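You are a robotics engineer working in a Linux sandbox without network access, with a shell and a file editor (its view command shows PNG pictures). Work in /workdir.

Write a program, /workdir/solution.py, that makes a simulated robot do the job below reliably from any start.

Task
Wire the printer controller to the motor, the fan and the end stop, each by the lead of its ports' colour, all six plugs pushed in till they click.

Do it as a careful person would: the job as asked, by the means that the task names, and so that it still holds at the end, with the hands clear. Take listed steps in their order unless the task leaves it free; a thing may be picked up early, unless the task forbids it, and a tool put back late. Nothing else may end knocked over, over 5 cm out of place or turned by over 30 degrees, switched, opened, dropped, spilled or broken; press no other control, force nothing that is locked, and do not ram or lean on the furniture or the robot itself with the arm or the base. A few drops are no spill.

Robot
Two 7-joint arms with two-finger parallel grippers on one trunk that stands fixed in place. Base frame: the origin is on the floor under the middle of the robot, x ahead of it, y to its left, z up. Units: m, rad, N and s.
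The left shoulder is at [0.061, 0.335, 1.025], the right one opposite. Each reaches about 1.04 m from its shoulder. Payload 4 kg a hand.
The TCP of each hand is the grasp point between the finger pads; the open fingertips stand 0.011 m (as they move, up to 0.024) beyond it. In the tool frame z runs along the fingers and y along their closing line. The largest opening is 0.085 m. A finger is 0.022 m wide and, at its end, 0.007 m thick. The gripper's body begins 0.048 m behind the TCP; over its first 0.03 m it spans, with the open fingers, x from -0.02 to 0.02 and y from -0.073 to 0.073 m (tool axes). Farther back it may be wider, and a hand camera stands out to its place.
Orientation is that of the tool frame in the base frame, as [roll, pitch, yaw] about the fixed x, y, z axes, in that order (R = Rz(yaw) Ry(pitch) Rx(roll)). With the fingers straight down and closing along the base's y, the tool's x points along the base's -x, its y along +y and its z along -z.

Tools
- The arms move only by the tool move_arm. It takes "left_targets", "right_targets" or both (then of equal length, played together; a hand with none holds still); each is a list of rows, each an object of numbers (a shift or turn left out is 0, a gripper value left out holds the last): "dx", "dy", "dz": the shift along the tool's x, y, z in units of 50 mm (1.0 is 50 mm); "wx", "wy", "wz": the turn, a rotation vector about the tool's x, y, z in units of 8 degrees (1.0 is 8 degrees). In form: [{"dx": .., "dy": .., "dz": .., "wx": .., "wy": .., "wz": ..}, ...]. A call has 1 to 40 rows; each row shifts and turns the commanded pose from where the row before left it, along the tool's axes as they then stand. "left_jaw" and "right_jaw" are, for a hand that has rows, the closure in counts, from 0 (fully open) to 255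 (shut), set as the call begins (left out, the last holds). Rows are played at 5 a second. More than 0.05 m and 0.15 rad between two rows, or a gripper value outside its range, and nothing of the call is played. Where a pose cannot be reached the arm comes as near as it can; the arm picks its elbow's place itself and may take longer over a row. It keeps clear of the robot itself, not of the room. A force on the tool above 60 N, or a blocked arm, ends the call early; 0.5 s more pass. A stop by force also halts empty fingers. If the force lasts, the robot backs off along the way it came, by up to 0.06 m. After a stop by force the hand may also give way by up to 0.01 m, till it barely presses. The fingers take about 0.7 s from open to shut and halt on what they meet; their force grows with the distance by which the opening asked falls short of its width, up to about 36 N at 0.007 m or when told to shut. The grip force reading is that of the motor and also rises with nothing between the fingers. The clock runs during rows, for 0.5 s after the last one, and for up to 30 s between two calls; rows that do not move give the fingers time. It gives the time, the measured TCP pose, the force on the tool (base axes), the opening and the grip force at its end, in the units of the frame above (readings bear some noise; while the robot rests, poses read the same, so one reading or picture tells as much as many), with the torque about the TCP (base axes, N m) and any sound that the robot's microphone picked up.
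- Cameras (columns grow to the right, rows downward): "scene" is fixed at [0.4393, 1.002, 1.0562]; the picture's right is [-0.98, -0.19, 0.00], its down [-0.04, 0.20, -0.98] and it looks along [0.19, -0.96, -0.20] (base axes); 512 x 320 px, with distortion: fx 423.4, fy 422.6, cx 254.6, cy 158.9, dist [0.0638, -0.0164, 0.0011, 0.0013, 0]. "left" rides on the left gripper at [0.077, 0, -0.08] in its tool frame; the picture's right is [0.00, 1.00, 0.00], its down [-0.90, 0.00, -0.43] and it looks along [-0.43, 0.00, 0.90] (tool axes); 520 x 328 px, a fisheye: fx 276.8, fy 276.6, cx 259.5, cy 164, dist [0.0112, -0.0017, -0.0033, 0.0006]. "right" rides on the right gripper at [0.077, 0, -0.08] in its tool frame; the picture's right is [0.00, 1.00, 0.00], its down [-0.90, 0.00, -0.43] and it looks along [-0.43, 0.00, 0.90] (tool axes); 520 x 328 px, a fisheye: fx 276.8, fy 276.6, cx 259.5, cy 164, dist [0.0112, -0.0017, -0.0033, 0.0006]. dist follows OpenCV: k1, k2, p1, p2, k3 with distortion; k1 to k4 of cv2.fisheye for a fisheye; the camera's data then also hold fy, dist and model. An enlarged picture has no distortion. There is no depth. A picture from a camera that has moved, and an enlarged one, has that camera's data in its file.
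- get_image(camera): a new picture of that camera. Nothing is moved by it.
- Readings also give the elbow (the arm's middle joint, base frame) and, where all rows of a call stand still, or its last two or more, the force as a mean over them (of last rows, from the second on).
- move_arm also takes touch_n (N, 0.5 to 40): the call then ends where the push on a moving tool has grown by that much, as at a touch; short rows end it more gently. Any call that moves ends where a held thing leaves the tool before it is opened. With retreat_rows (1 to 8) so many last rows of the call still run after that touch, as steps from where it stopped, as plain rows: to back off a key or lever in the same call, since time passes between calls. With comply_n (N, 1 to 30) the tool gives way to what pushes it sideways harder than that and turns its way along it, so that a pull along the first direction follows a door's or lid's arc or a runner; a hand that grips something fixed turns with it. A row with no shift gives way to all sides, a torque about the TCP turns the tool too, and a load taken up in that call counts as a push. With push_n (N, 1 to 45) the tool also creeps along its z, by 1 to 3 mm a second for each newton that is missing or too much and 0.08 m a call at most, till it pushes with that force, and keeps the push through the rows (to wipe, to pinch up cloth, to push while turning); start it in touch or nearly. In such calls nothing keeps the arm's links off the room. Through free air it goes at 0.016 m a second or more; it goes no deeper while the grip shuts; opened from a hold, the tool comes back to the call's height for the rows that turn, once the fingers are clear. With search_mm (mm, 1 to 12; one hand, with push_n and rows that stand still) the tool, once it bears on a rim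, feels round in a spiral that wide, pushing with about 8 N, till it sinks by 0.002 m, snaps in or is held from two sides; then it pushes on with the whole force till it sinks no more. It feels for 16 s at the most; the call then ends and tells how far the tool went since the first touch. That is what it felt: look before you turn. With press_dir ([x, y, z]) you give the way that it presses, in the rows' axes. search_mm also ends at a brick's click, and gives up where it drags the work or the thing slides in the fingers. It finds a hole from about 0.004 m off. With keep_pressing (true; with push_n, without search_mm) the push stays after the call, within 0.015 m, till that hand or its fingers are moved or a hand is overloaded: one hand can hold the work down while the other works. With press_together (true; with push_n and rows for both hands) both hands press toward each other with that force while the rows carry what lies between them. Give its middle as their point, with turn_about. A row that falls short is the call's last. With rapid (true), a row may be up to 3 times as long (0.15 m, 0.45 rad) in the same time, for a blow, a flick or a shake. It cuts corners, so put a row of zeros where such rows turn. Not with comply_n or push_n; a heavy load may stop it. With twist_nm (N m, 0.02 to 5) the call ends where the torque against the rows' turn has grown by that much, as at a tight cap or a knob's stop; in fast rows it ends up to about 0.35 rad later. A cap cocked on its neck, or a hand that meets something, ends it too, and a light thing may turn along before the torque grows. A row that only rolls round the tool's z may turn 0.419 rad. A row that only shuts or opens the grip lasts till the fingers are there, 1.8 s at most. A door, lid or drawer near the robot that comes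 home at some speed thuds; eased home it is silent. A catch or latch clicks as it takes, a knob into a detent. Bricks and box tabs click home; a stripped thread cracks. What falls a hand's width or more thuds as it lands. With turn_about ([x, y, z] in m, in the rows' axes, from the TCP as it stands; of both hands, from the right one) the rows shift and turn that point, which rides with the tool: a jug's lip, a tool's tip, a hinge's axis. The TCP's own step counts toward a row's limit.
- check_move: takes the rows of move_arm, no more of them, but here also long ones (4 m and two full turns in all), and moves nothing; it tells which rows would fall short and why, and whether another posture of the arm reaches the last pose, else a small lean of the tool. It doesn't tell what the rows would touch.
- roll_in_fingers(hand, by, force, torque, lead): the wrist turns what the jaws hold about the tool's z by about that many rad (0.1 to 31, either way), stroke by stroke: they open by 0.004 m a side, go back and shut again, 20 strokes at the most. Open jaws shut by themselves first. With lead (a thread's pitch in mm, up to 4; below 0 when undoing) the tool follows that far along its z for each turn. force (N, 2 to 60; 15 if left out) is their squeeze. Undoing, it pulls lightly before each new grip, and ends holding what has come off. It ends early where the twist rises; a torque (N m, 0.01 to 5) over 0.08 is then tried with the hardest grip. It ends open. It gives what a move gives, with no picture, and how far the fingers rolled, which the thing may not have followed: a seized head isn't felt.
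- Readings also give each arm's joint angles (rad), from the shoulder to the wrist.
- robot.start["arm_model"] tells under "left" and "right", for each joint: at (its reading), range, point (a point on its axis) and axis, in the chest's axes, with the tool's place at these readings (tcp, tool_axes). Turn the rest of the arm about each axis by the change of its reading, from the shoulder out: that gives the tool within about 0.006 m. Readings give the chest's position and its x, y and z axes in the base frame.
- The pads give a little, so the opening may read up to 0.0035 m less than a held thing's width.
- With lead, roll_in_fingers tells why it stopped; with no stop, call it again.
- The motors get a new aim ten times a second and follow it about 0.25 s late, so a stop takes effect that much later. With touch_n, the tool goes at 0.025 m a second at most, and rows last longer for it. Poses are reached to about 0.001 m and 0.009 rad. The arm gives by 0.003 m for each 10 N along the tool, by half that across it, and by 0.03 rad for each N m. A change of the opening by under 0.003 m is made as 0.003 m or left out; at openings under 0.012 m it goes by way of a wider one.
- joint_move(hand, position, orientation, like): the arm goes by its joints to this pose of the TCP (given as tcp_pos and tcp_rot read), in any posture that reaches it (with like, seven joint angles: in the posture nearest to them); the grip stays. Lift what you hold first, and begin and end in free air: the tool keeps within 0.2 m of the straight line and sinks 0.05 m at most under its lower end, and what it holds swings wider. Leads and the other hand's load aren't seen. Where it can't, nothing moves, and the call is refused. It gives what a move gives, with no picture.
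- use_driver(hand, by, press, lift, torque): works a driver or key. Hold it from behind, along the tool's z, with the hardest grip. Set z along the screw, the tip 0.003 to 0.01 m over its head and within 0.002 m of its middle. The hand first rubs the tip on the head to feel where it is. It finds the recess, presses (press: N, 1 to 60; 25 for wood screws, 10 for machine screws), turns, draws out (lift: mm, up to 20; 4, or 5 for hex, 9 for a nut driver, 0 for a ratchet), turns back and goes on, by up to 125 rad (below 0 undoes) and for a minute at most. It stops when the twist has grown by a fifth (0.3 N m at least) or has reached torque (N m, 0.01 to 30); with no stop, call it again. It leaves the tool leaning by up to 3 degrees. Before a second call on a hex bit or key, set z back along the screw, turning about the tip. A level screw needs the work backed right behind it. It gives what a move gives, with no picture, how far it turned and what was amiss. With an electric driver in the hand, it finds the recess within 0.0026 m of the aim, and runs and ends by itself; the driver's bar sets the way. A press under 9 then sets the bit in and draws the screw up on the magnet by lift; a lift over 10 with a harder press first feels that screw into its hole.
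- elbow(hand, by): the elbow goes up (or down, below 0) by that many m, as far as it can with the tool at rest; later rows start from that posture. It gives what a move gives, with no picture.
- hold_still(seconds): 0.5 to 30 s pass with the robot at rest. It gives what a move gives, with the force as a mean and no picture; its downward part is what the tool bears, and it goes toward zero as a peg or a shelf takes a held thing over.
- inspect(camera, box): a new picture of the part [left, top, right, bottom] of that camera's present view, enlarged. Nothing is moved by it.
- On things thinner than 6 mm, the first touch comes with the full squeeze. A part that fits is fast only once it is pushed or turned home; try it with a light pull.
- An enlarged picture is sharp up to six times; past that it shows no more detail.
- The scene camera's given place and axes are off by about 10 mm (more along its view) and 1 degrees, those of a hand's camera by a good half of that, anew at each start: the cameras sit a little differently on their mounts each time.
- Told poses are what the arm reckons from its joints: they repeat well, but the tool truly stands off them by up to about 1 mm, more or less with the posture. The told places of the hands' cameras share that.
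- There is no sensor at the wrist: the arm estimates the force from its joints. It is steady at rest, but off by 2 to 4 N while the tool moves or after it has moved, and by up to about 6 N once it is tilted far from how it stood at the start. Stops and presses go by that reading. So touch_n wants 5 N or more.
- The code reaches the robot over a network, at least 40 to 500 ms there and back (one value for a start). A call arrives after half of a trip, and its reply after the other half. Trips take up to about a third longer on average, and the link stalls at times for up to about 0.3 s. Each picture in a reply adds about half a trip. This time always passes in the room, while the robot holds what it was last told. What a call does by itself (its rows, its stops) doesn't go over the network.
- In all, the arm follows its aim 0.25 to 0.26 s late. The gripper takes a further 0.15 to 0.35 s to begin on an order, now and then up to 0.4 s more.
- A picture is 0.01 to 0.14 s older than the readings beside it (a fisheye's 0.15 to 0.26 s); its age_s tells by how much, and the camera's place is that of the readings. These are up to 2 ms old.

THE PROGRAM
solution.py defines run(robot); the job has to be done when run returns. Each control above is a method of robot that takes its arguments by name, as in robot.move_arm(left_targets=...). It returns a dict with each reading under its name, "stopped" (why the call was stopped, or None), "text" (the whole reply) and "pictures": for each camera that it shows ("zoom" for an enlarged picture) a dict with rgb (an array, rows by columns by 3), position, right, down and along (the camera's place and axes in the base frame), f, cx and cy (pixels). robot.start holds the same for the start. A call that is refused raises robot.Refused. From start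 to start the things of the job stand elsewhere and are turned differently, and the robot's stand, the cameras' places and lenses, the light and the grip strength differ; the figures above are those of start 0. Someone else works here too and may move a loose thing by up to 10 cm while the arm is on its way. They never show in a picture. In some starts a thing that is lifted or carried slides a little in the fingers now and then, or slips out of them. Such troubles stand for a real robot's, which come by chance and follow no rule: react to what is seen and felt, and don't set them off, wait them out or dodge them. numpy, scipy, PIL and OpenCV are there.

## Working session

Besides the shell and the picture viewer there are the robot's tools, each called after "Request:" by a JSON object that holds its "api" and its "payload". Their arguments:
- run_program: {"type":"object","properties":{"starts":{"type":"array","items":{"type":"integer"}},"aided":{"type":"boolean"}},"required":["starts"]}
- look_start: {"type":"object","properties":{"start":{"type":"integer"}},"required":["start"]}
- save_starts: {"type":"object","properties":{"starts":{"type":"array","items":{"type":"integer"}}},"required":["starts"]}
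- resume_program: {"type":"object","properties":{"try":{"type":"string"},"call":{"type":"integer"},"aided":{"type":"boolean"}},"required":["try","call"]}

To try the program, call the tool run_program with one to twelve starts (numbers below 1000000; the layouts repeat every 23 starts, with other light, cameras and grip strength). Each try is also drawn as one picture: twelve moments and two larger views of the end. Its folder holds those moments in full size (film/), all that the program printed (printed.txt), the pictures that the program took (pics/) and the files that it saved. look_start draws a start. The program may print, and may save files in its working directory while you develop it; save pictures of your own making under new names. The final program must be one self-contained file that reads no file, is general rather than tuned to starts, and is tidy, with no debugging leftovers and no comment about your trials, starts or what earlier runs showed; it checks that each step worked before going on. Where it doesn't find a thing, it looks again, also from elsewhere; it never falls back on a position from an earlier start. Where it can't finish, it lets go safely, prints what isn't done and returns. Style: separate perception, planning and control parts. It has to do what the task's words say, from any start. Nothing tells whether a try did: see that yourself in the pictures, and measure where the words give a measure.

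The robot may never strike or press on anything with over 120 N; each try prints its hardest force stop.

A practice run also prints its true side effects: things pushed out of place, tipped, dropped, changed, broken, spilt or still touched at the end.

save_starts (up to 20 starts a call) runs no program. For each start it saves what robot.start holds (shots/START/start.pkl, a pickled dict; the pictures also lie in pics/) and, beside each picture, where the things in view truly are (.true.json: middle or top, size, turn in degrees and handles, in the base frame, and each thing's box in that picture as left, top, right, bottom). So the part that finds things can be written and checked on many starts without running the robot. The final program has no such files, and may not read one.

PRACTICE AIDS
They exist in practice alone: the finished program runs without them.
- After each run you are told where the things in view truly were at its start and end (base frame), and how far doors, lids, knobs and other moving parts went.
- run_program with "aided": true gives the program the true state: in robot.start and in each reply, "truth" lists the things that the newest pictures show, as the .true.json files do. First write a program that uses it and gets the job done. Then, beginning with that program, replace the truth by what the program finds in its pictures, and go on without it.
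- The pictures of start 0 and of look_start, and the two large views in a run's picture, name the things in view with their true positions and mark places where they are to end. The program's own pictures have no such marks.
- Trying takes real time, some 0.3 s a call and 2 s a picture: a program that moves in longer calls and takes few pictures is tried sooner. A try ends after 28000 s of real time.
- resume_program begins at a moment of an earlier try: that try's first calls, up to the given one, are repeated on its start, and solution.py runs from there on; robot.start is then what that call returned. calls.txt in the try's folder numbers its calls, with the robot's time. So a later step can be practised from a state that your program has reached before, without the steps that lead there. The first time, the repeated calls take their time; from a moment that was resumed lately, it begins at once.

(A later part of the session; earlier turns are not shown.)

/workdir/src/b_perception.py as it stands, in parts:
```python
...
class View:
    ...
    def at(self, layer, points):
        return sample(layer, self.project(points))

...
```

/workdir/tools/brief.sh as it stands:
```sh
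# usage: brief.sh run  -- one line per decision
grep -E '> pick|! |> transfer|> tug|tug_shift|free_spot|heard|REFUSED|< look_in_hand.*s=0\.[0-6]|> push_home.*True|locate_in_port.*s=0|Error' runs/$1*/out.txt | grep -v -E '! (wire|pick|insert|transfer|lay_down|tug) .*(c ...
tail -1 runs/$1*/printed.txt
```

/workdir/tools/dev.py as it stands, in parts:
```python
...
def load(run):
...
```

View /workdir/view/a.png

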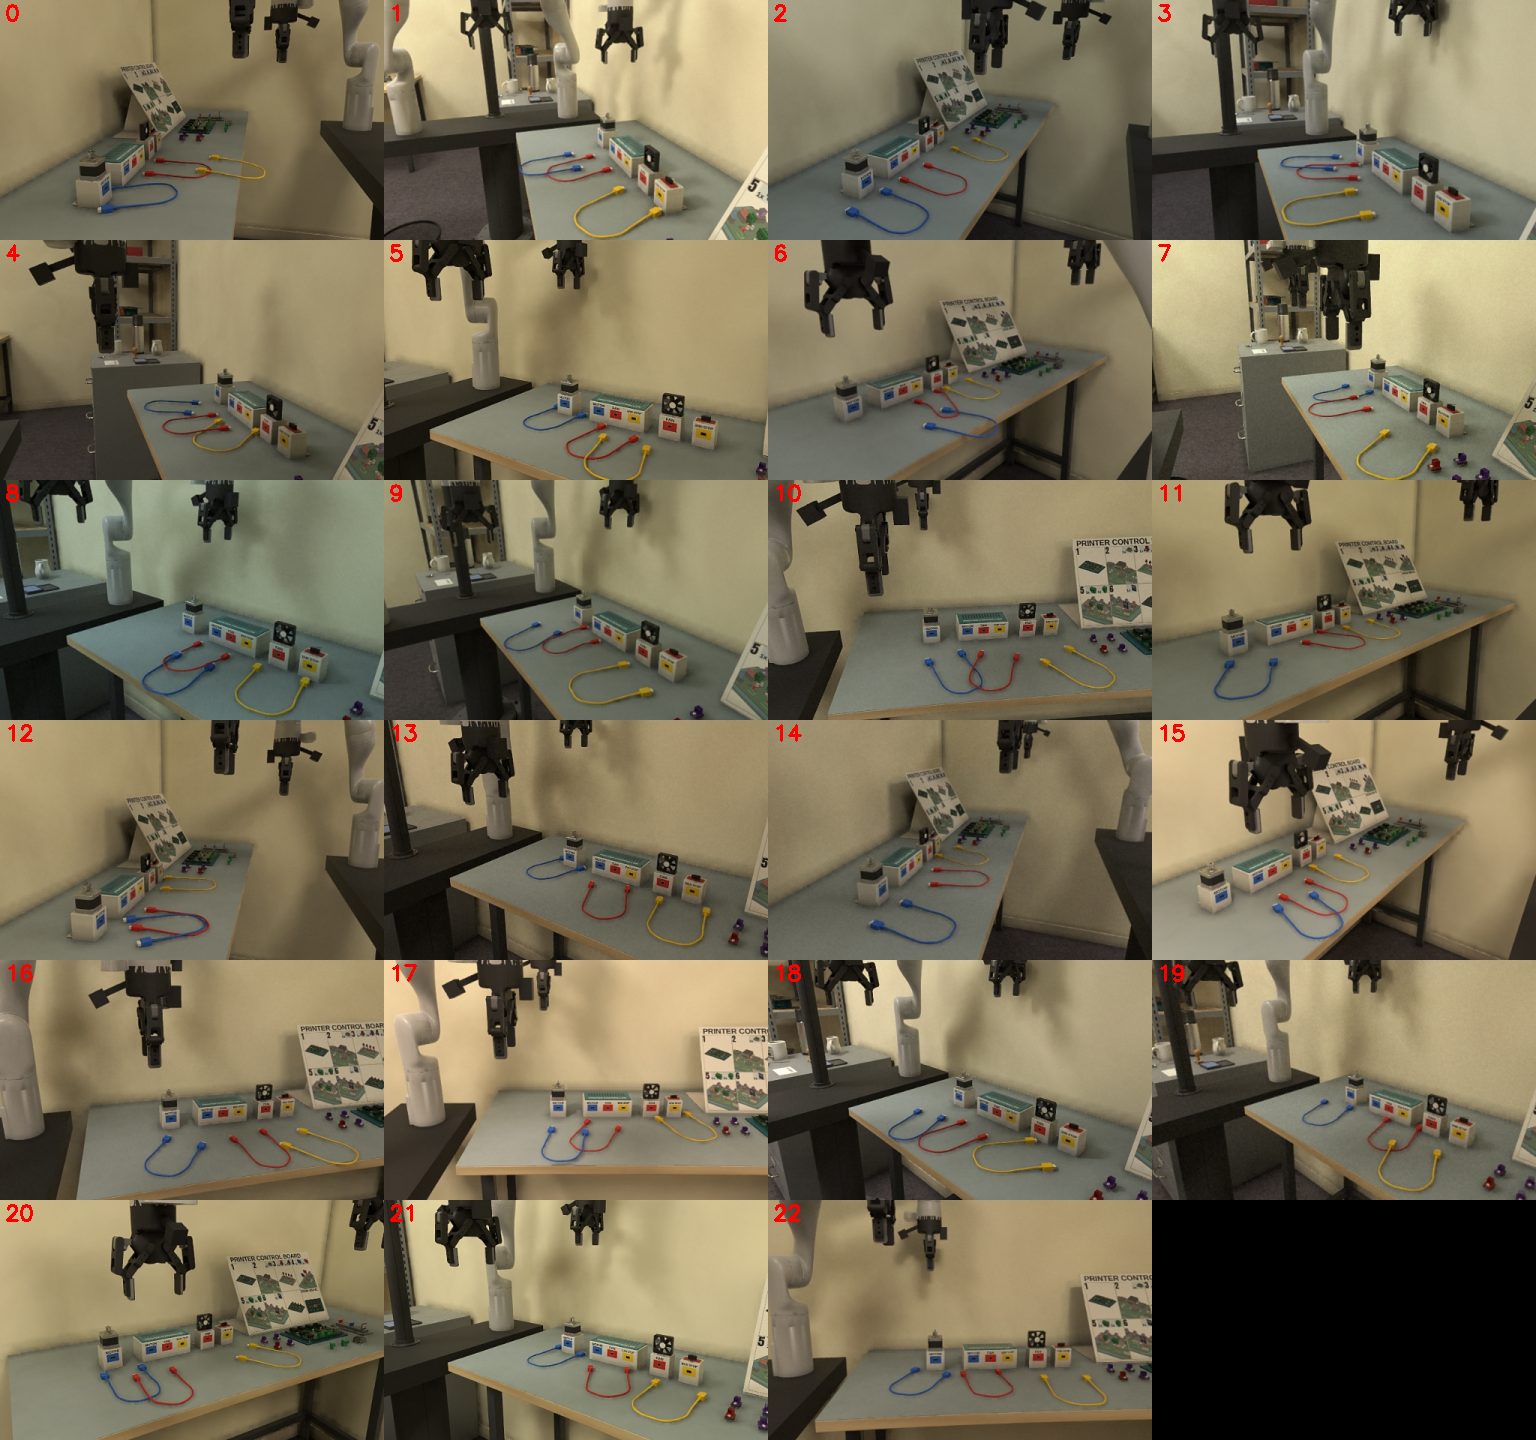

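```bash
cd /workdir && head -30 runs/014_start1/calls.txt | cut -c1-250; python3 -c "
import pickle
d=pickle.load(open('shots/1/start.pkl','rb')); m=d['arm_model']['left']
import json; print(json.dumps(m)[:2500]); print(d['text'][:1500])
"; ls tools
```

```text
1 3.4 s move_arm
2 6.4 s move_arm
3 10.4 s move_arm
4 20.6 s joint_move
5 24.7 s move_arm
6 27.7 s move_arm
7 28.0 s get_image
8 32.8 s move_arm
9 33.1 s inspect
10 36.6 s move_arm
11 36.9 s inspect
12 39.9 s move_arm
13 40.2 s inspect
14 43.2 s move_arm
15 43.5 s inspect
16 46.3 s move_arm
17 46.7 s inspect
18 49.6 s move_arm
19 49.9 s inspect
20 52.7 s move_arm
21 53.0 s inspect
22 56.3 s move_arm
23 56.6 s inspect
24 61.0 s move_arm
25 61.4 s inspect
26 64.7 s move_arm
27 65.0 s inspect
28 67.8 s move_arm
29 68.1 s inspect
30 71.9 s move_arm
{"at": [0.66672, 0.55589, 1.36956, 1.58668, -0.55362, 1.45072, -2.39878], "range": [[-3.05433, 3.05433], [-2.19911, 2.19911], [-3.05433, 3.05433], [0.03491, 2.53073], [-3.05433, 3.05433], [-2.04204, 2.04204], [-3.05433, 3.05433]], "point": [[0.06, 0.33, -0.1284], [0.0633, 0.3342, 0.0], [0.1545, 0.2706, 0.1787], [0.2451, 0.1977, 0.3541], [0.4012, 0.3331, 0.326], [0.4789, 0.4039, 0.3134], [0.4798, 0.4032, 0.146]], "axis": [[0.0, 0.0, -1.0], [0.6184, 0.7859, 0.0], [0.4147, -0.3263, 0.8494], [-0.5306, 0.6717, 0.517], [0.7325, 0.6702, -0.119], [-0.6755, 0.7373, -0.0058], [0.0045, -0.0038, -1.0]], "slides": [false, false, false, false, false, false, false], "tcp": [0.4804, 0.4027, 0.0039], "tool_axes": [[-1.0, 0.001, -0.0045], [0.0011, 1.0, -0.0037], [0.0045, -0.0038, -1.0]]}
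clock: 0.0
left_tcp_pos: [0.4805, 0.4026, 1.0287]
left_tcp_rot: [-3.138, 0.005, 3.14]
left_force: [0.0, 0.0, 0.0]
left_wrist_torque: [0.0, 0.0, 0.0]
left_opening: 0.0852
left_finger_force: 0.1
left_joint angles: [0.667, 0.555, 1.37, 1.587, -0.553, 1.45, -2.398]
left_elbow: [0.2449, 0.198, 1.3791]
right_tcp_pos: [0.3754, 0.0222, 1.0813]
right_tcp_rot: [-3.141, 0.0, 3.142]
right_force: [0.0, 0.0, 0.0]
right_wrist_torque: [0.0, 0.0, 0.0]
right_opening: 0.0852
right_finger_force: 0.2
right_joint angles: [0.853, 0.387, 0.024, 1.257, -0.009, 1.496, 2.311]
right_elbow: [0.1689, -0.213, 1.4139]
chest position: [0.0002, -0.0002, 1.0249]
chest axes: [[1.0, -0.0002, 0.0], [0.0002, 1.0, 0.0], [0.0, 0.0, 1.0]]
ba0.py
base.py
brief.sh
build.sh
cam.py
dev.py
devtail.py
ed.py
exp.py
kin.py
meas.py
meas2.py
mk.sh
mont.py
show.sh
t1.py
t2.py
t3.py
t4.py
t5.py
t6.py
```

```bash
cd /workdir && grep -E '^ *#[0-9]+ t|> (pick|transfer|insert|look_closely|survey|check_ports|measure)' runs/014_start1/out.txt | sed -E 's/\{[^}]*\}//; s/F \[[^]]*\]//; s/ +/ /g; s/stopped in row.*//; s/\(.*//' | cut -c1-130 | awk 'NR<=150' | awk '{ if ($0 ~ /^ ?>/ || NR%2==0) print }'
```

```text
 #2 t6 move 11 <[ 419.9 150.2 1100.1] [-179.7 0.1 179.9]> o 85.2 q [1.4, 0.5, 1.6, 1.5, -0.5, 1.7, -3.0]
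 #4 t21 join 0 <[ 719.5 187.8 1343.6] [151. 75.4 157.7]> o 85.2 q [1.4, 0.7, 1.8, 1.5, 2.1, -0.5, 0.5]
 #6 t28 move 11 <[ 639.4 279.8 1092.7] [-179.7 -0.2 -179.9]> o 85.2 q [0.4, 0.9, 1.3, 0.7, 2.3, -1.9, 0.3]
 > measure_ports
 #12 t40 move 10 <[797. 280.7 860.9] [-148.1 42.1 -67.1]> o 85.2 q [0.6, 1.6, 1.8, 0.5, 2.2, -1.5, -1.8]
 #16 t46 move 9 <[744.6 280.4 867.2] [-168.4 46.6 -81.6]> o 85.2 q [0.6, 1.5, 1.8, 0.5, 2.3, -1.7, -1.7]
 #20 t53 move 9 <[618.6 281.7 868.8] [-179.6 46.7 -89.2]> o 85.2 q [0.9, 1.5, 1.8, 1.1, 2.3, -1.6, -1.3]
 #24 t61 move 17 <[634.1 315.1 881. ] [-179.9 30.1 -54.7]> o 85.2 q [0.6, 1.4, 1.6, 0.7, 2.2, -1.9, -1.8]
 #28 t68 move 9 <[458.1 280.9 868.7] [-179.9 47.4 -89.8]> o 85.2 q [1.3, 1.5, 1.7, 1.7, 2.4, -1.4, -1.2]
 > survey
 #30 t72 move 13 <[ 525.4 210.9 1025.1] [180. 0. -89.5]> o 85.2 q [1.0, 0.9, 1.7, 1.4, 2.2, -1.8, -1.1]
 > look_closely
 #36 t83 move 11 <[759.9 321. 863.8] [-144.9 -4.3 -73. ]> o 85.2 q [0.7, 1.2, 1.4, 1.6, 1.5, -1.0, -1.0]
 > pick
 #41 t93 move 10 <[843.1 313.9 787.4] [-162.9 5.7 -67.1]> o 22.8 q [0.3, 1.4, 1.5, 0.5, 1.9, -1.4, -1.8]
 #43 t97 move 6 <[848. 317.5 771.5] [-162.9 5.7 -66.6]> o 22.8 q [0.3, 1.5, 1.4, 0.4, 1.9, -1.4, -1.9]
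 #45 t101 move 6 <[849.2 317.3 770.4] [-162.7 5.5 -67.2]> o 16.8 q [0.3, 1.5, 1.4, 0.4, 1.9, -1.3, -1.8]
 > insert
 #49 t118 move 5 <[665.4 301.3 796. ] [-164. 6.1 -88. ]> o 16.8 q [0.8, 1.3, 1.4, 1.6, 1.8, -1.1, -0.8]
 #51 t122 move 4 <[664.9 312.8 795.3] [-164.2 5.6 -88. ]> o 16.8 q [0.8, 1.3, 1.4, 1.6, 1.7, -1.2, -0.8]
 #53 t128 move 21 <[665.4 320.7 797. ] [-164.5 4.4 -89.1]> o 16.3 q [0.7, 1.2, 1.4, 1.6, 1.7, -1.2, -0.7] 
 #55 t135 move 7 <[665.4 272.1 796.3] [-164.3 6. -88. ]> o 16.3 q [0.8, 1.3, 1.4, 1.6, 1.8, -1.2, -0.9]
 #58 t140 move 4 <[667.6 310. 794.4] [-170.2 1.5 -88.8]> o 16.1 q [0.7, 1.2, 1.4, 1.5, 1.8, -1.3, -0.8]
 #60 t143 move 4 <[668.1 319.3 795.6] [-169.6 1.5 -88.7]> o 16.1 q [0.6, 1.2, 1.4, 1.5, 1.8, -1.3, -0.8]
 #62 t161 move 19 <[668.3 330.9 802.4] [-173.8 -9.5 -91.7]> o 16.1 q [0.4, 1.2, 1.2, 1.3, 1.8, -1.4, -0.7]
 #64 t168 move 21 <[668.3 313.2 802.7] [-173.4 -8. -90.7]> o 15.6 q [0.5, 1.2, 1.3, 1.4, 1.8, -1.4, -0.8]
 #66 t173 move 6 <[664.3 318.5 841.5] [-173.4 -8. -90.7]> o 25.2 q [0.5, 1.1, 1.3, 1.4, 1.9, -1.4, -0.8]
 > check_ports
 #67 t176 move 7 <[666.4 348.6 894.2] [-180. 0.1 -89.3]> o 85.2 q [0.5, 1.1, 1.4, 1.1, 2.0, -1.6, -1.0]
 > survey
 #73 t186 move 11 <[ 525.6 210.1 1025.5] [179.9 0. -89.6]> o 85.2 q [1.0, 0.9, 1.6, 1.4, 2.3, -1.7, -1.1]
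 > look_closely
 #75 t191 move 13 <[734.7 249.1 891. ] [ 168.7 14.4 -129.9]> o 85.2 q [0.5, 1.3, 1.3, 0.5, 2.2, -1.7, -0.8]
 #79 t198 move 10 <[740.1 303.6 893.6] [-178.7 -3.7 -135.6]> o 85.2 q [0.2, 1.2, 1.1, 0.5, 2.1, -1.7, -0.5]
 > pick
 #81 t202 move 7 <[720.8 272.8 806.9] [-179.8 12. -131.9]> o 25.9 q [0.6, 1.2, 1.2, 1.1, 2.1, -1.2, -0.4]
 #83 t206 move 4 <[725. 278. 779.4] [-179.8 12. -132.5]> o 25.9 q [0.6, 1.3, 1.2, 1.1, 2.1, -1.2, -0.4]
 #85 t211 move 6 <[726.8 278.5 767.9] [-179.9 12.4 -132.4]> o 15.6 q [0.6, 1.3, 1.2, 1.1, 2.1, -1.2, -0.4]
 > insert
 #90 t223 move 5 <[670.7 297.6 796.3] [-179.8 12.2 -89.3]> o 15.6 q [0.6, 1.3, 1.4, 1.2, 2.1, -1.4, -1.1]
 #92 t226 move 4 <[670.7 308.1 795.6] [-179.7 12.7 -89.2]> o 15.6 q [0.6, 1.3, 1.4, 1.2, 2.1, -1.4, -1.1]
 #94 t233 move 20 <[670.3 319.8 796.3] [179.7 11.1 -90.2]> o 15.6 q [0.6, 1.3, 1.3, 1.2, 2.1, -1.4, -1.1]
 #96 t240 move 9 <[670.9 325.7 796.3] [179.9 10.9 -90.4]> o 15.6 q [0.6, 1.3, 1.3, 1.2, 2.1, -1.4, -1.1]
 #98 t245 move 6 <[670.3 331.5 836.9] [-179.8 12.3 -89.4]> o 25.2 q [0.6, 1.2, 1.4, 1.2, 2.2, -1.4, -1.1]
 > check_ports
 > transfer
 #100 t251 move 8 <[649.3 322.2 805.2] [-145.3 9.7 -82.5]> o 28.3 q [0.9, 1.1, 1.2, 2.0, 1.4, -0.6, -0.4]
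 #102 t255 move 5 <[661.3 327.2 787.4] [-145.8 9.9 -83. ]> o 28.3 q [0.9, 1.2, 1.2, 1.9, 1.3, -0.6, -0.4]
 #104 t262 move 21 <[661.4 299.9 787.3] [-145.8 9.9 -83. ]> o 18.7 q [0.9, 1.2, 1.2, 1.9, 1.4, -0.6, -0.5] heard: pop
 > insert
 #105 t274 move 12 <[827.6 272.1 789.6] [-145.5 9.8 -82.9]> o 18.0 q [0.7, 1.3, 1.3, 1.2, 1.8, -0.7, -1.1]
 #108 t278 move 5 <[831.3 306.1 789.1] [-162.9 11. -86.1]> o 17.5 q [0.4, 1.4, 1.3, 0.7, 2.0, -1.2, -1.4]
 #110 t282 move 4 <[831.6 315.8 789.3] [-162.9 11. -86.1]> o 17.5 q [0.4, 1.4, 1.3, 0.7, 2.0, -1.2, -1.4]
 #112 t291 move 19 <[831.7 327.9 790.1] [-163.1 9.2 -87.8]> o 17.5 q [0.4, 1.4, 1.3, 0.8, 2.0, -1.2, -1.3] heard: snap
 #114 t297 move 6 <[831.9 327.7 789.8] [-163.2 9.6 -87.2]> o 28.1 q [0.4, 1.4, 1.3, 0.7, 2.0, -1.2, -1.3]
 > check_ports
 > survey
 #116 t302 move 13 <[ 731.6 217.5 1023.1] [-173.1 -0.9 -89.7]> o 85.2 q [0.4, 1.0, 1.3, 0.5, 2.1, -1.8, -1.5]
 > look_closely
 #122 t315 move 17 <[423.4 238.9 865.4] [-148.4 -4.5 -87.5]> o 85.2 q [-0.1, 0.3, -0.5, 2.5, 2.2, 0.4, -1.0] left hand out of reac
 > pick
 #127 t327 move 10 <[506.6 209.9 784.5] [180. 12.3 -88.5]> o 28.8 q [0.0, 0.9, -0.6, 1.7, 0.8, 1.0, 0.5]
 #129 t331 move 7 <[506.5 214.2 767. ] [-179.9 12.1 -88.8]> o 28.8 q [0.0, 0.9, -0.6, 1.7, 0.8, 0.9, 0.5]
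 #132 t337 move 5 <[506.7 193. 809.7] [-179.9 12.1 -88.8]> o 18.0 q [0.0, 0.8, -0.6, 1.7, 0.7, 1.0, 0.6]
 > insert
 #133 t344 move 8 <[460.8 269.2 795.1] [-179.9 12.1 -89.3]> o 18.0 q [-0.1, 0.7, -0.6, 1.9, 0.8, 0.9, 0.5]
 #136 t349 move 4 <[459.6 304.1 795. ] [179.7 12.3 -90. ]> o 18.0 q [-0.2, 0.7, -0.6, 1.9, 0.8, 0.8, 0.6]
 #138 t352 move 4 <[459.8 313.5 794.7] [-180. 11.7 -89.4]> o 18.0 q [-0.2, 0.7, -0.6, 2.0, 0.8, 0.8, 0.6]
 #140 t362 move 19 <[460.3 327.3 796.4] [-179.9 9.4 -90.2]> o 18.0 q [-0.3, 0.7, -0.6, 2.0, 0.8, 0.8, 0.7] heard: snap
 #142 t368 move 6 <[460.3 326.9 795.9] [-179.9 10.6 -90. ]> o 27.6 q [-0.3, 0.7, -0.6, 2.0, 0.8, 0.8, 0.7]
 > check_ports
 > survey
 #144 t374 move 12 <[ 525.5 210.1 1024.5] [-179.9 0. -89.6]> o 85.2 q [-0.2, 0.6, -0.8, 1.4, 0.4, 1.4, 1.0]
 > look_closely
 #150 t386 move 16 <[559.2 307.2 869.5] [170.6 -5.6 -79.7]> o 85.2 q [-0.6, 1.1, -1.2, 1.4, 0.8, 1.4, 0.8] the left upper arm lean
 #152 t390 move 7 <[565.7 313.9 910. ] [170.5 -5.5 -79.6]> o 85.2 q [-0.6, 1.0, -1.2, 1.3, 0.8, 1.5, 0.8] the left upper arm leant
 > check_ports
 #153 t392 move 7 <[616.5 348.5 893.6] [179.8 0. -89.6]> o 85.2 q [-0.6, 1.0, -1.2, 1.3, 1.0, 1.4, 1.0] stops so far: 1
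 > survey
 > look_closely
 #161 t407 move 14 <[574.3 258.1 900. ] [-170.8 -0.8 -130.3]> o 85.2 q [-0.6, 1.0, -1.3, 1.6, 1.0, 1.2, 1.4] the left upper arm le
 #163 t411 move 7 <[569.5 262.7 939.6] [-170.8 -0.8 -130.3]> o 85.2 q [-0.6, 0.9, -1.4, 1.5, 0.9, 1.3, 1.5] stops so far: 2
 > check_ports
 #164 t414 move 12 <[567. 347.4 893.6] [180. -0.2 -89.7]> o 85.2 q [-0.6, 0.9, -1.1, 1.5, 0.8, 1.3, 1.0] stops so far: 2
 > survey
 #170 t424 move 11 <[ 731.3 217.3 1023.6] [-173. -1.1 -89.5]> o 85.2 q [-0.0, 1.0, -1.0, 0.5, 0.9, 1.7, 1.2] stops so far: 2
```

```bash
cd /workdir && cat tools/kin.py | head -60; cat > tools/swivel.py <<'EOF'
import sys,re,glob,pickle,numpy as np
from scipy.spatial.transform import Rotation as Rot
m=pickle.load(open('/workdir/shots/1/start.pkl','rb'))['arm_model']['left']
P=np.array(m['point']);A=np.array(m['axis']);at=np.array(m['at'])
def fk(q):
    R=np.eye(3);t=np.zeros(3);pts=[];axs=[]
    for i in range(7):
        p=R@P[i]+t;a=R@A[i];pts.append(p);axs.append(a)
        r=Rot.from_rotvec(a*(q[i]-at[i])).as_matrix();R=r@R;t=r@(t-p)+p
    z=np.array([0,0,1.025])
    return R@np.array(m['tcp'])+t+z,R@np.array(m['tool_axes']).T,np.array(pts)+z,np.array(axs)
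def swivel(q):
    _,_,p,_=fk(q);s,e,w=p[1],p[3],p[5];u=(w-s)/np.linalg.norm(w-s);up=np.array([0,0,1.])-u*u[2];up/=np.linalg.norm(up);rt=np.cross(u,up)
    return np.degrees(np.arctan2((e-s)@rt,(e-s)@up)),e,w,np.linalg.norm(w-s)
if __name__=='__main__':
    for d in sys.argv[1:]:
        out=[]
        for l in open(glob.glob(f'/workdir/runs/{d}*/out.txt')[0]):
            k=re.search(r'#(\d+) t.* q \[([^]]*)\]',l)
            if k:
                q=np.array(eval(k[2]));sw,e,w,st=swivel(q);out.append(f"{k[1]}:{sw:.0f}/{q[5]}/{st:.2f}")
        print(d,' '.join(out[::3]))
EOF
python3 tools/swivel.py 014_start9 014_start1 012_start9 011_start0 011_start4
```

```text
class Kin:
    def __init__(s, start, hand='left'):
        m=start['arm_model'][hand]
        s.at=np.array(m['at']); s.lim=np.array(m['range']); 
        Rc=np.array(start['chest axes']).T; pc=np.array(start['chest position'])
        s.P=np.array(m['point'])@Rc.T+pc; s.A=np.array(m['axis'])@Rc.T
        s.A/=np.linalg.norm(s.A,axis=1,keepdims=True)
        s.tcp=Rc@np.array(m['tcp'])+pc
        u,_,vt=np.linalg.svd(Rc@np.array(m['tool_axes']).T); s.R=u@vt
    def fk(s,q):
        R=np.eye(3);t=np.zeros(3);P=[];A=[]
        Rs=Rot.from_rotvec(s.A*(np.asarray(q)-s.at)[:,None]).as_matrix()
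        for i in range(7):
            P.append(R@s.P[i]+t);A.append(R@s.A[i])
            t=t+R@(s.P[i]-Rs[i]@s.P[i]);R=R@Rs[i]
        return R@s.tcp+t,R@s.R,np.array(P),np.array(A)
    def ik(s,p,R,q0,iters=100):
        q=np.array(q0,float)
        for _ in range(iters):
            t,Rt,P,A=s.fk(q)
            e=np.r_[p-t,0.3*Rot.from_matrix(R@Rt.T).as_rotvec()]
            if np.linalg.norm(e)<1e-5: break
            J=np.vstack([np.cross(A,t-P).T,0.3*A.T])
            dq=J.T@np.linalg.solve(J@J.T+1e-4*np.eye(6),e)
            dq*=min(1,0.2/np.abs(dq).max())
            q=np.clip(q+dq,s.lim[:,0]+0.02,s.lim[:,1]-0.02)
        return q,np.linalg.norm(e)
014_start9 1:22/1.4/0.55 4:63/-0.5/0.55 8:93/-2.0/0.71 14:87/-1.7/0.70 20:95/-1.7/0.67 26:72/-1.3/0.47 32:68/-1.7/0.71 38:65/-1.5/0.71 42:66/-1.3/0.70 45:66/-1.3/0.71 49:65/-1.2/0.57 52:65/-1.2/0.55 55:65/-1.2/0.55 58:69/-1.3/0.55 63:68/-1.7/0.71 69:37/-1.6/0.63 72:59/-1.6/0.65 78:56/-1.7/0.59 83:33/-1.6/0.65 87:58/-1.5/0.71 93:59/-1.6/0.71 97:26/-1.4/0.63 102:50/-1.7/0.71 108:23/-1.5/0.65 111:47/-1.5/0.65 117:45/-1.5/0.59 122:23/-1.5/0.65 126:52/-1.5/0.71 132:47/-1.9/0.71 138:46/-1.1/0.57 141:48/-1.0/0.57 145:49/-1.2/0.61 149:49/-1.2/0.59 152:49/-1.2/0.59 155:31/-0.1/0.41 158:19/0.1/0.41 161:-1/0.5/0.57 165:-1/0.4/0.54 168:-1/0.4/0.54 171:-28/1.6/0.71 177:13/0.4/0.29 182:-8/0.8/0.46 185:-9/0.8/0.46 190:-8/0.8/0.46 193:-8/0.8/0.44 196:-8/0.7/0.44 200:-18/1.6/0.71 204:-33/1.1/0.63 209:-17/1.6/0.71 215:13/-0.3/0.26 220:-5/0.9/0.52 223:-5/0.8/0.52 228:-5/1.0/0.54 231:-5/0.9/0.54 234:-5/0.9/0.54 238:-18/1.9/0.71 244:-1/1.2/0.61 247:-1/1.1/0.59 251:-6/1.1/0.61 255:-6/1.0/0.59 258:-6/1.0/0.59 261:-7/1.4/0.59 266:-30/1.1/0.65 270:-8/1.3/0.71 276:-24/1.0/0.63 279:-1/1.3/0.65
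014_start1 1:44/1.4/0.52 4:63/-0.5/0.55 8:96/-1.8/0.67 14:88/-1.7/0.71 20:100/-1.6/0.63 26:80/-1.3/0.44 32:73/-1.8/0.70 38:69/-1.6/0.71 42:79/-1.4/0.71 45:78/-1.3/0.72 49:72/-1.1/0.52 52:72/-1.2/0.52 55:72/-1.2/0.52 59:73/-1.3/0.55 62:61/-1.4/0.59 65:65/-1.4/0.57 69:69/-1.6/0.71 75:70/-1.7/0.71 81:61/-1.2/0.63 84:64/-1.2/0.63 88:74/-1.4/0.63 92:73/-1.4/0.61 95:69/-1.4/0.61 98:71/-1.4/0.61 101:60/-0.6/0.44 104:60/-0.6/0.44 108:72/-1.2/0.69 111:71/-1.2/0.68 114:72/-1.2/0.69 118:59/-1.6/0.57 124:-33/1.0/0.49 128:-27/1.0/0.49 132:-25/1.0/0.49 136:-22/0.8/0.43 139:-22/0.8/0.40 142:-22/0.8/0.40 146:-38/1.7/0.71 151:-59/1.4/0.56 155:-61/1.7/0.71 161:-58/1.2/0.51 164:-48/1.3/0.54 170:-53/1.7/0.71 176:-51/1.2/0.51 180:-42/1.2/0.51 184:-42/1.3/0.54 188:-45/1.3/0.59 191:-45/1.3/0.56 194:-47/1.3/0.59 199:-51/1.9/0.71 203:-55/1.2/0.56 208:-37/1.5/0.56 214:-51/1.0/0.54 217:-33/1.1/0.54 223:-38/1.7/0.71 228:-44/0.9/0.54 232:-23/1.0/0.43 238:-34/1.8/0.71 242:-44/0.9/0.54 247:-22/1.4/0.56 253:-36/0.8/0.51 256:-20/1.1/0.54 262:-27/1.6/0.71 267:-33/0.8/0.51 271:-10/0.9/0.43 277:-18/1.8/0.71 281:-33/0.8/0.52 286:-12/1.8/0.71
012_start9 1:22/1.4/0.55 4:63/-0.5/0.55 8:93/-2.0/0.71 14:88/-1.7/0.71 20:95/-1.7/0.67 26:72/-1.3/0.47 32:70/-1.4/0.41 36:76/-1.4/0.47 40:72/-1.4/0.47 44:68/-1.2/0.44 47:64/-1.2/0.44 50:64/-1.2/0.44 54:64/-1.4/0.47 58:68/-1.3/0.50 61:65/-1.4/0.50 64:64/-1.3/0.47 68:57/-1.4/0.50 72:56/-1.2/0.47 75:60/-1.2/0.47 78:60/-1.2/0.44 82:53/-1.4/0.50 86:56/-1.2/0.47 89:57/-1.2/0.47 92:56/-1.1/0.44 96:56/-1.4/0.47 100:60/-1.2/0.47 103:60/-1.3/0.47 106:64/-1.2/0.52 110:58/-1.4/0.55 114:64/-1.2/0.52 118:65/-1.3/0.55 122:65/-1.3/0.55 125:65/-1.3/0.55 128:69/-1.3/0.55 133:55/-1.5/0.59 137:65/-1.2/0.57 141:65/-1.3/0.57 145:68/-1.4/0.59 148:65/-1.3/0.59 151:65/-1.4/0.59 154:60/-0.5/0.41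 157:60/-0.5/0.41 161:63/-0.7/0.55 164:63/-0.7/0.55 167:64/-0.7/0.52 172:66/-1.5/0.61 175:69/-1.4/0.61 179:66/-1.3/0.61 183:61/-1.3/0.59 186:61/-1.3/0.59 189:61/-1.7/0.71 194:59/-1.2/0.70 197:60/-1.2/0.71 200:53/-1.0/0.57 203:53/-1.0/0.55 208:56/-1.2/0.63 211:59/-1.1/0.63 215:69/-1.4/0.65 219:69/-1.4/0.63 222:69/-1.4/0.63 225:60/-0.6/0.44 228:60/-0.6/0.47 231:71/-0.8/0.63 235:71/-0.8/0.61 238:71/-0.8/0.61 241:61/-1.7/0.71 246:71/-1.4/0.68 249:71/-1.4/0.68 252:56/-1.2/0.63 255:56/-1.3/0.63 260:64/-1.5/0.69 263:66/-1.5/0.69 266:65/-1.6/0.70 269:59/-1.4/0.63 273:63/-1.7/0.70 277:57/-1.5/0.65 283:63/-1.6/0.70 287:57/-1.5/0.65 293:63/-1.6/0.70 297:52/-1.5/0.65 303:63/-1.7/0.70 307:52/-1.5/0.65 313:57/-1.6/0.69 317:52/-1.5/0.65 323:58/-1.7/0.70 327:52/-1.5/0.65 333:58/-1.6/0.70 337:52/-1.5/0.65 343:58/-1.7/0.70 347:52/-1.5/0.65 353:58/-1.6/0.70 357:52/-1.5/0.65 363:43/-1.2/0.44 369:56/-1.7/0.71 374:57/-1.7/0.71 379:56/-1.7/0.71 384:56/-1.7/0.70 389:56/-1.7/0.71 394:57/-1.7/0.71 399:56/-1.7/0.71 404:57/-1.7/0.71 409:56/-1.7/0.71 414:57/-1.7/0.71 419:50/-1.7/0.71 424:57/-1.7/0.71 429:50/-1.7/0.71 434:57/-1.7/0.71 439:50/-1.7/0.71 444:51/-1.7/0.71 449:50/-1.7/0.71 454:51/-1.7/0.71 459:50/-1.7/0.71 464:51/-1.7/0.71 469:50/-1.7/0.71 474:51/-1.7/0.71 479:50/-1.7/0.71 484:51/-1.7/0.71 489:50/-1.7/0.71 494:51/-1.7/0.71 499:50/-1.7/0.71 504:51/-1.7/0.71 509:39/-1.3/0.59 515:46/-1.5/0.71 521:46/-1.6/0.70 525:46/-1.5/0.71 531:46/-1.6/0.70 535:46/-1.5/0.71 541:46/-1.6/0.70 545:41/-1.5/0.71 551:46/-1.6/0.70 555:41/-1.5/0.71 561:46/-1.6/0.70 565:41/-1.5/0.71 571:46/-1.6/0.70 575:41/-1.5/0.71 581:46/-1.6/0.70 585:41/-1.4/0.71 591:40/-1.6/0.70 595:41/-1.5/0.71 601:40/-1.6/0.70 605:41/-1.5/0.71 611:40/-1.6/0.70 615:35/-1.4/0.71 621:40/-1.6/0.70 625:35/-1.4/0.71 631:40/-1.6/0.70 635:35/-1.4/0.71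 641:40/-1.6/0.70 645:35/-1.4/0.71 651:40/-1.6/0.70 655:35/-1.4/0.71 661:35/-1.6/0.71
011_start0 1:20/1.4/0.55 4:63/-0.5/0.55 8:46/-0.8/0.41 14:58/-1.1/0.61 20:45/-0.7/0.41 26:55/-1.2/0.59 32:60/-1.8/0.67 37:56/-1.1/0.57 40:56/-1.1/0.57 45:56/-1.1/0.59 48:56/-1.1/0.59 51:58/-1.2/0.61 56:63/-1.7/0.70 60:61/-1.1/0.59 64:57/-1.1/0.57 68:61/-1.1/0.61 71:61/-1.2/0.63 74:55/-1.8/0.67 80:49/-0.9/0.47 83:49/-0.9/0.47 87:56/-1.1/0.61 91:64/-1.2/0.65 94:64/-1.2/0.67 98:55/-1.7/0.63 103:53/-0.8/0.55 106:56/-0.8/0.55 111:45/-0.8/0.52 114:45/-0.8/0.52 117:45/-0.9/0.52 122:62/-1.6/0.59 126:60/-1.3/0.55 129:61/-1.3/0.55 132:56/-1.2/0.59 136:50/-1.7/0.63 141:60/-1.1/0.55 144:60/-1.1/0.55 149:53/-1.1/0.59 152:56/-1.1/0.61 155:56/-1.2/0.63 159:50/-1.7/0.63 164:56/-1.1/0.59 167:56/-1.1/0.59 170:52/-0.9/0.52 174:55/-1.7/0.67 179:53/-1.0/0.57 182:56/-1.0/0.57 187:48/-1.0/0.57 190:49/-1.1/0.59 193:54/-1.1/0.61
011_start4 1:5/1.5/0.54 4:63/-0.5/0.55 8:48/-0.8/0.41 14:58/-1.1/0.61 20:48/-0.7/0.41 26:55/-1.2/0.59 32:60/-1.8/0.67 37:48/-1.2/0.57 40:48/-1.1/0.57 45:56/-1.1/0.59 48:56/-1.2/0.61 51:54/-1.2/0.61 56:51/-1.4/0.61 60:45/-1.0/0.52 64:42/-1.1/0.49 68:53/-1.1/0.59 71:56/-1.2/0.61 74:54/-1.2/0.61 79:57/-1.7/0.69 83:53/-1.0/0.55 87:57/-1.1/0.55 91:61/-1.2/0.61 94:61/-1.2/0.63 97:62/-1.3/0.65 102:62/-1.7/0.68 106:61/-1.4/0.61 109:61/-1.4/0.61 112:64/-1.4/0.63 116:58/-1.7/0.63 121:60/-1.1/0.57 124:60/-1.1/0.57 129:53/-1.1/0.59 132:56/-1.1/0.59 135:54/-1.2/0.61 140:62/-1.6/0.68 144:64/-1.4/0.63 147:61/-1.4/0.63 150:59/-1.4/0.67 154:50/-1.7/0.63 159:53/-1.1/0.57 162:56/-1.0/0.57 167:53/-1.1/0.59 170:56/-1.1/0.61 173:56/-1.1/0.61 176:55/-1.7/0.67 182:68/-1.0/0.59 185:65/-1.0/0.57 190:58/-1.6/0.71 194:56/-1.3/0.63 197:51/-1.3/0.63 200:54/-1.3/0.63 205:52/-1.7/0.70 209:48/-1.0/0.57 213:46/-1.0/0.57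 217:56/-1.1/0.65 220:57/-1.2/0.67 223:43/-1.2/0.50
```

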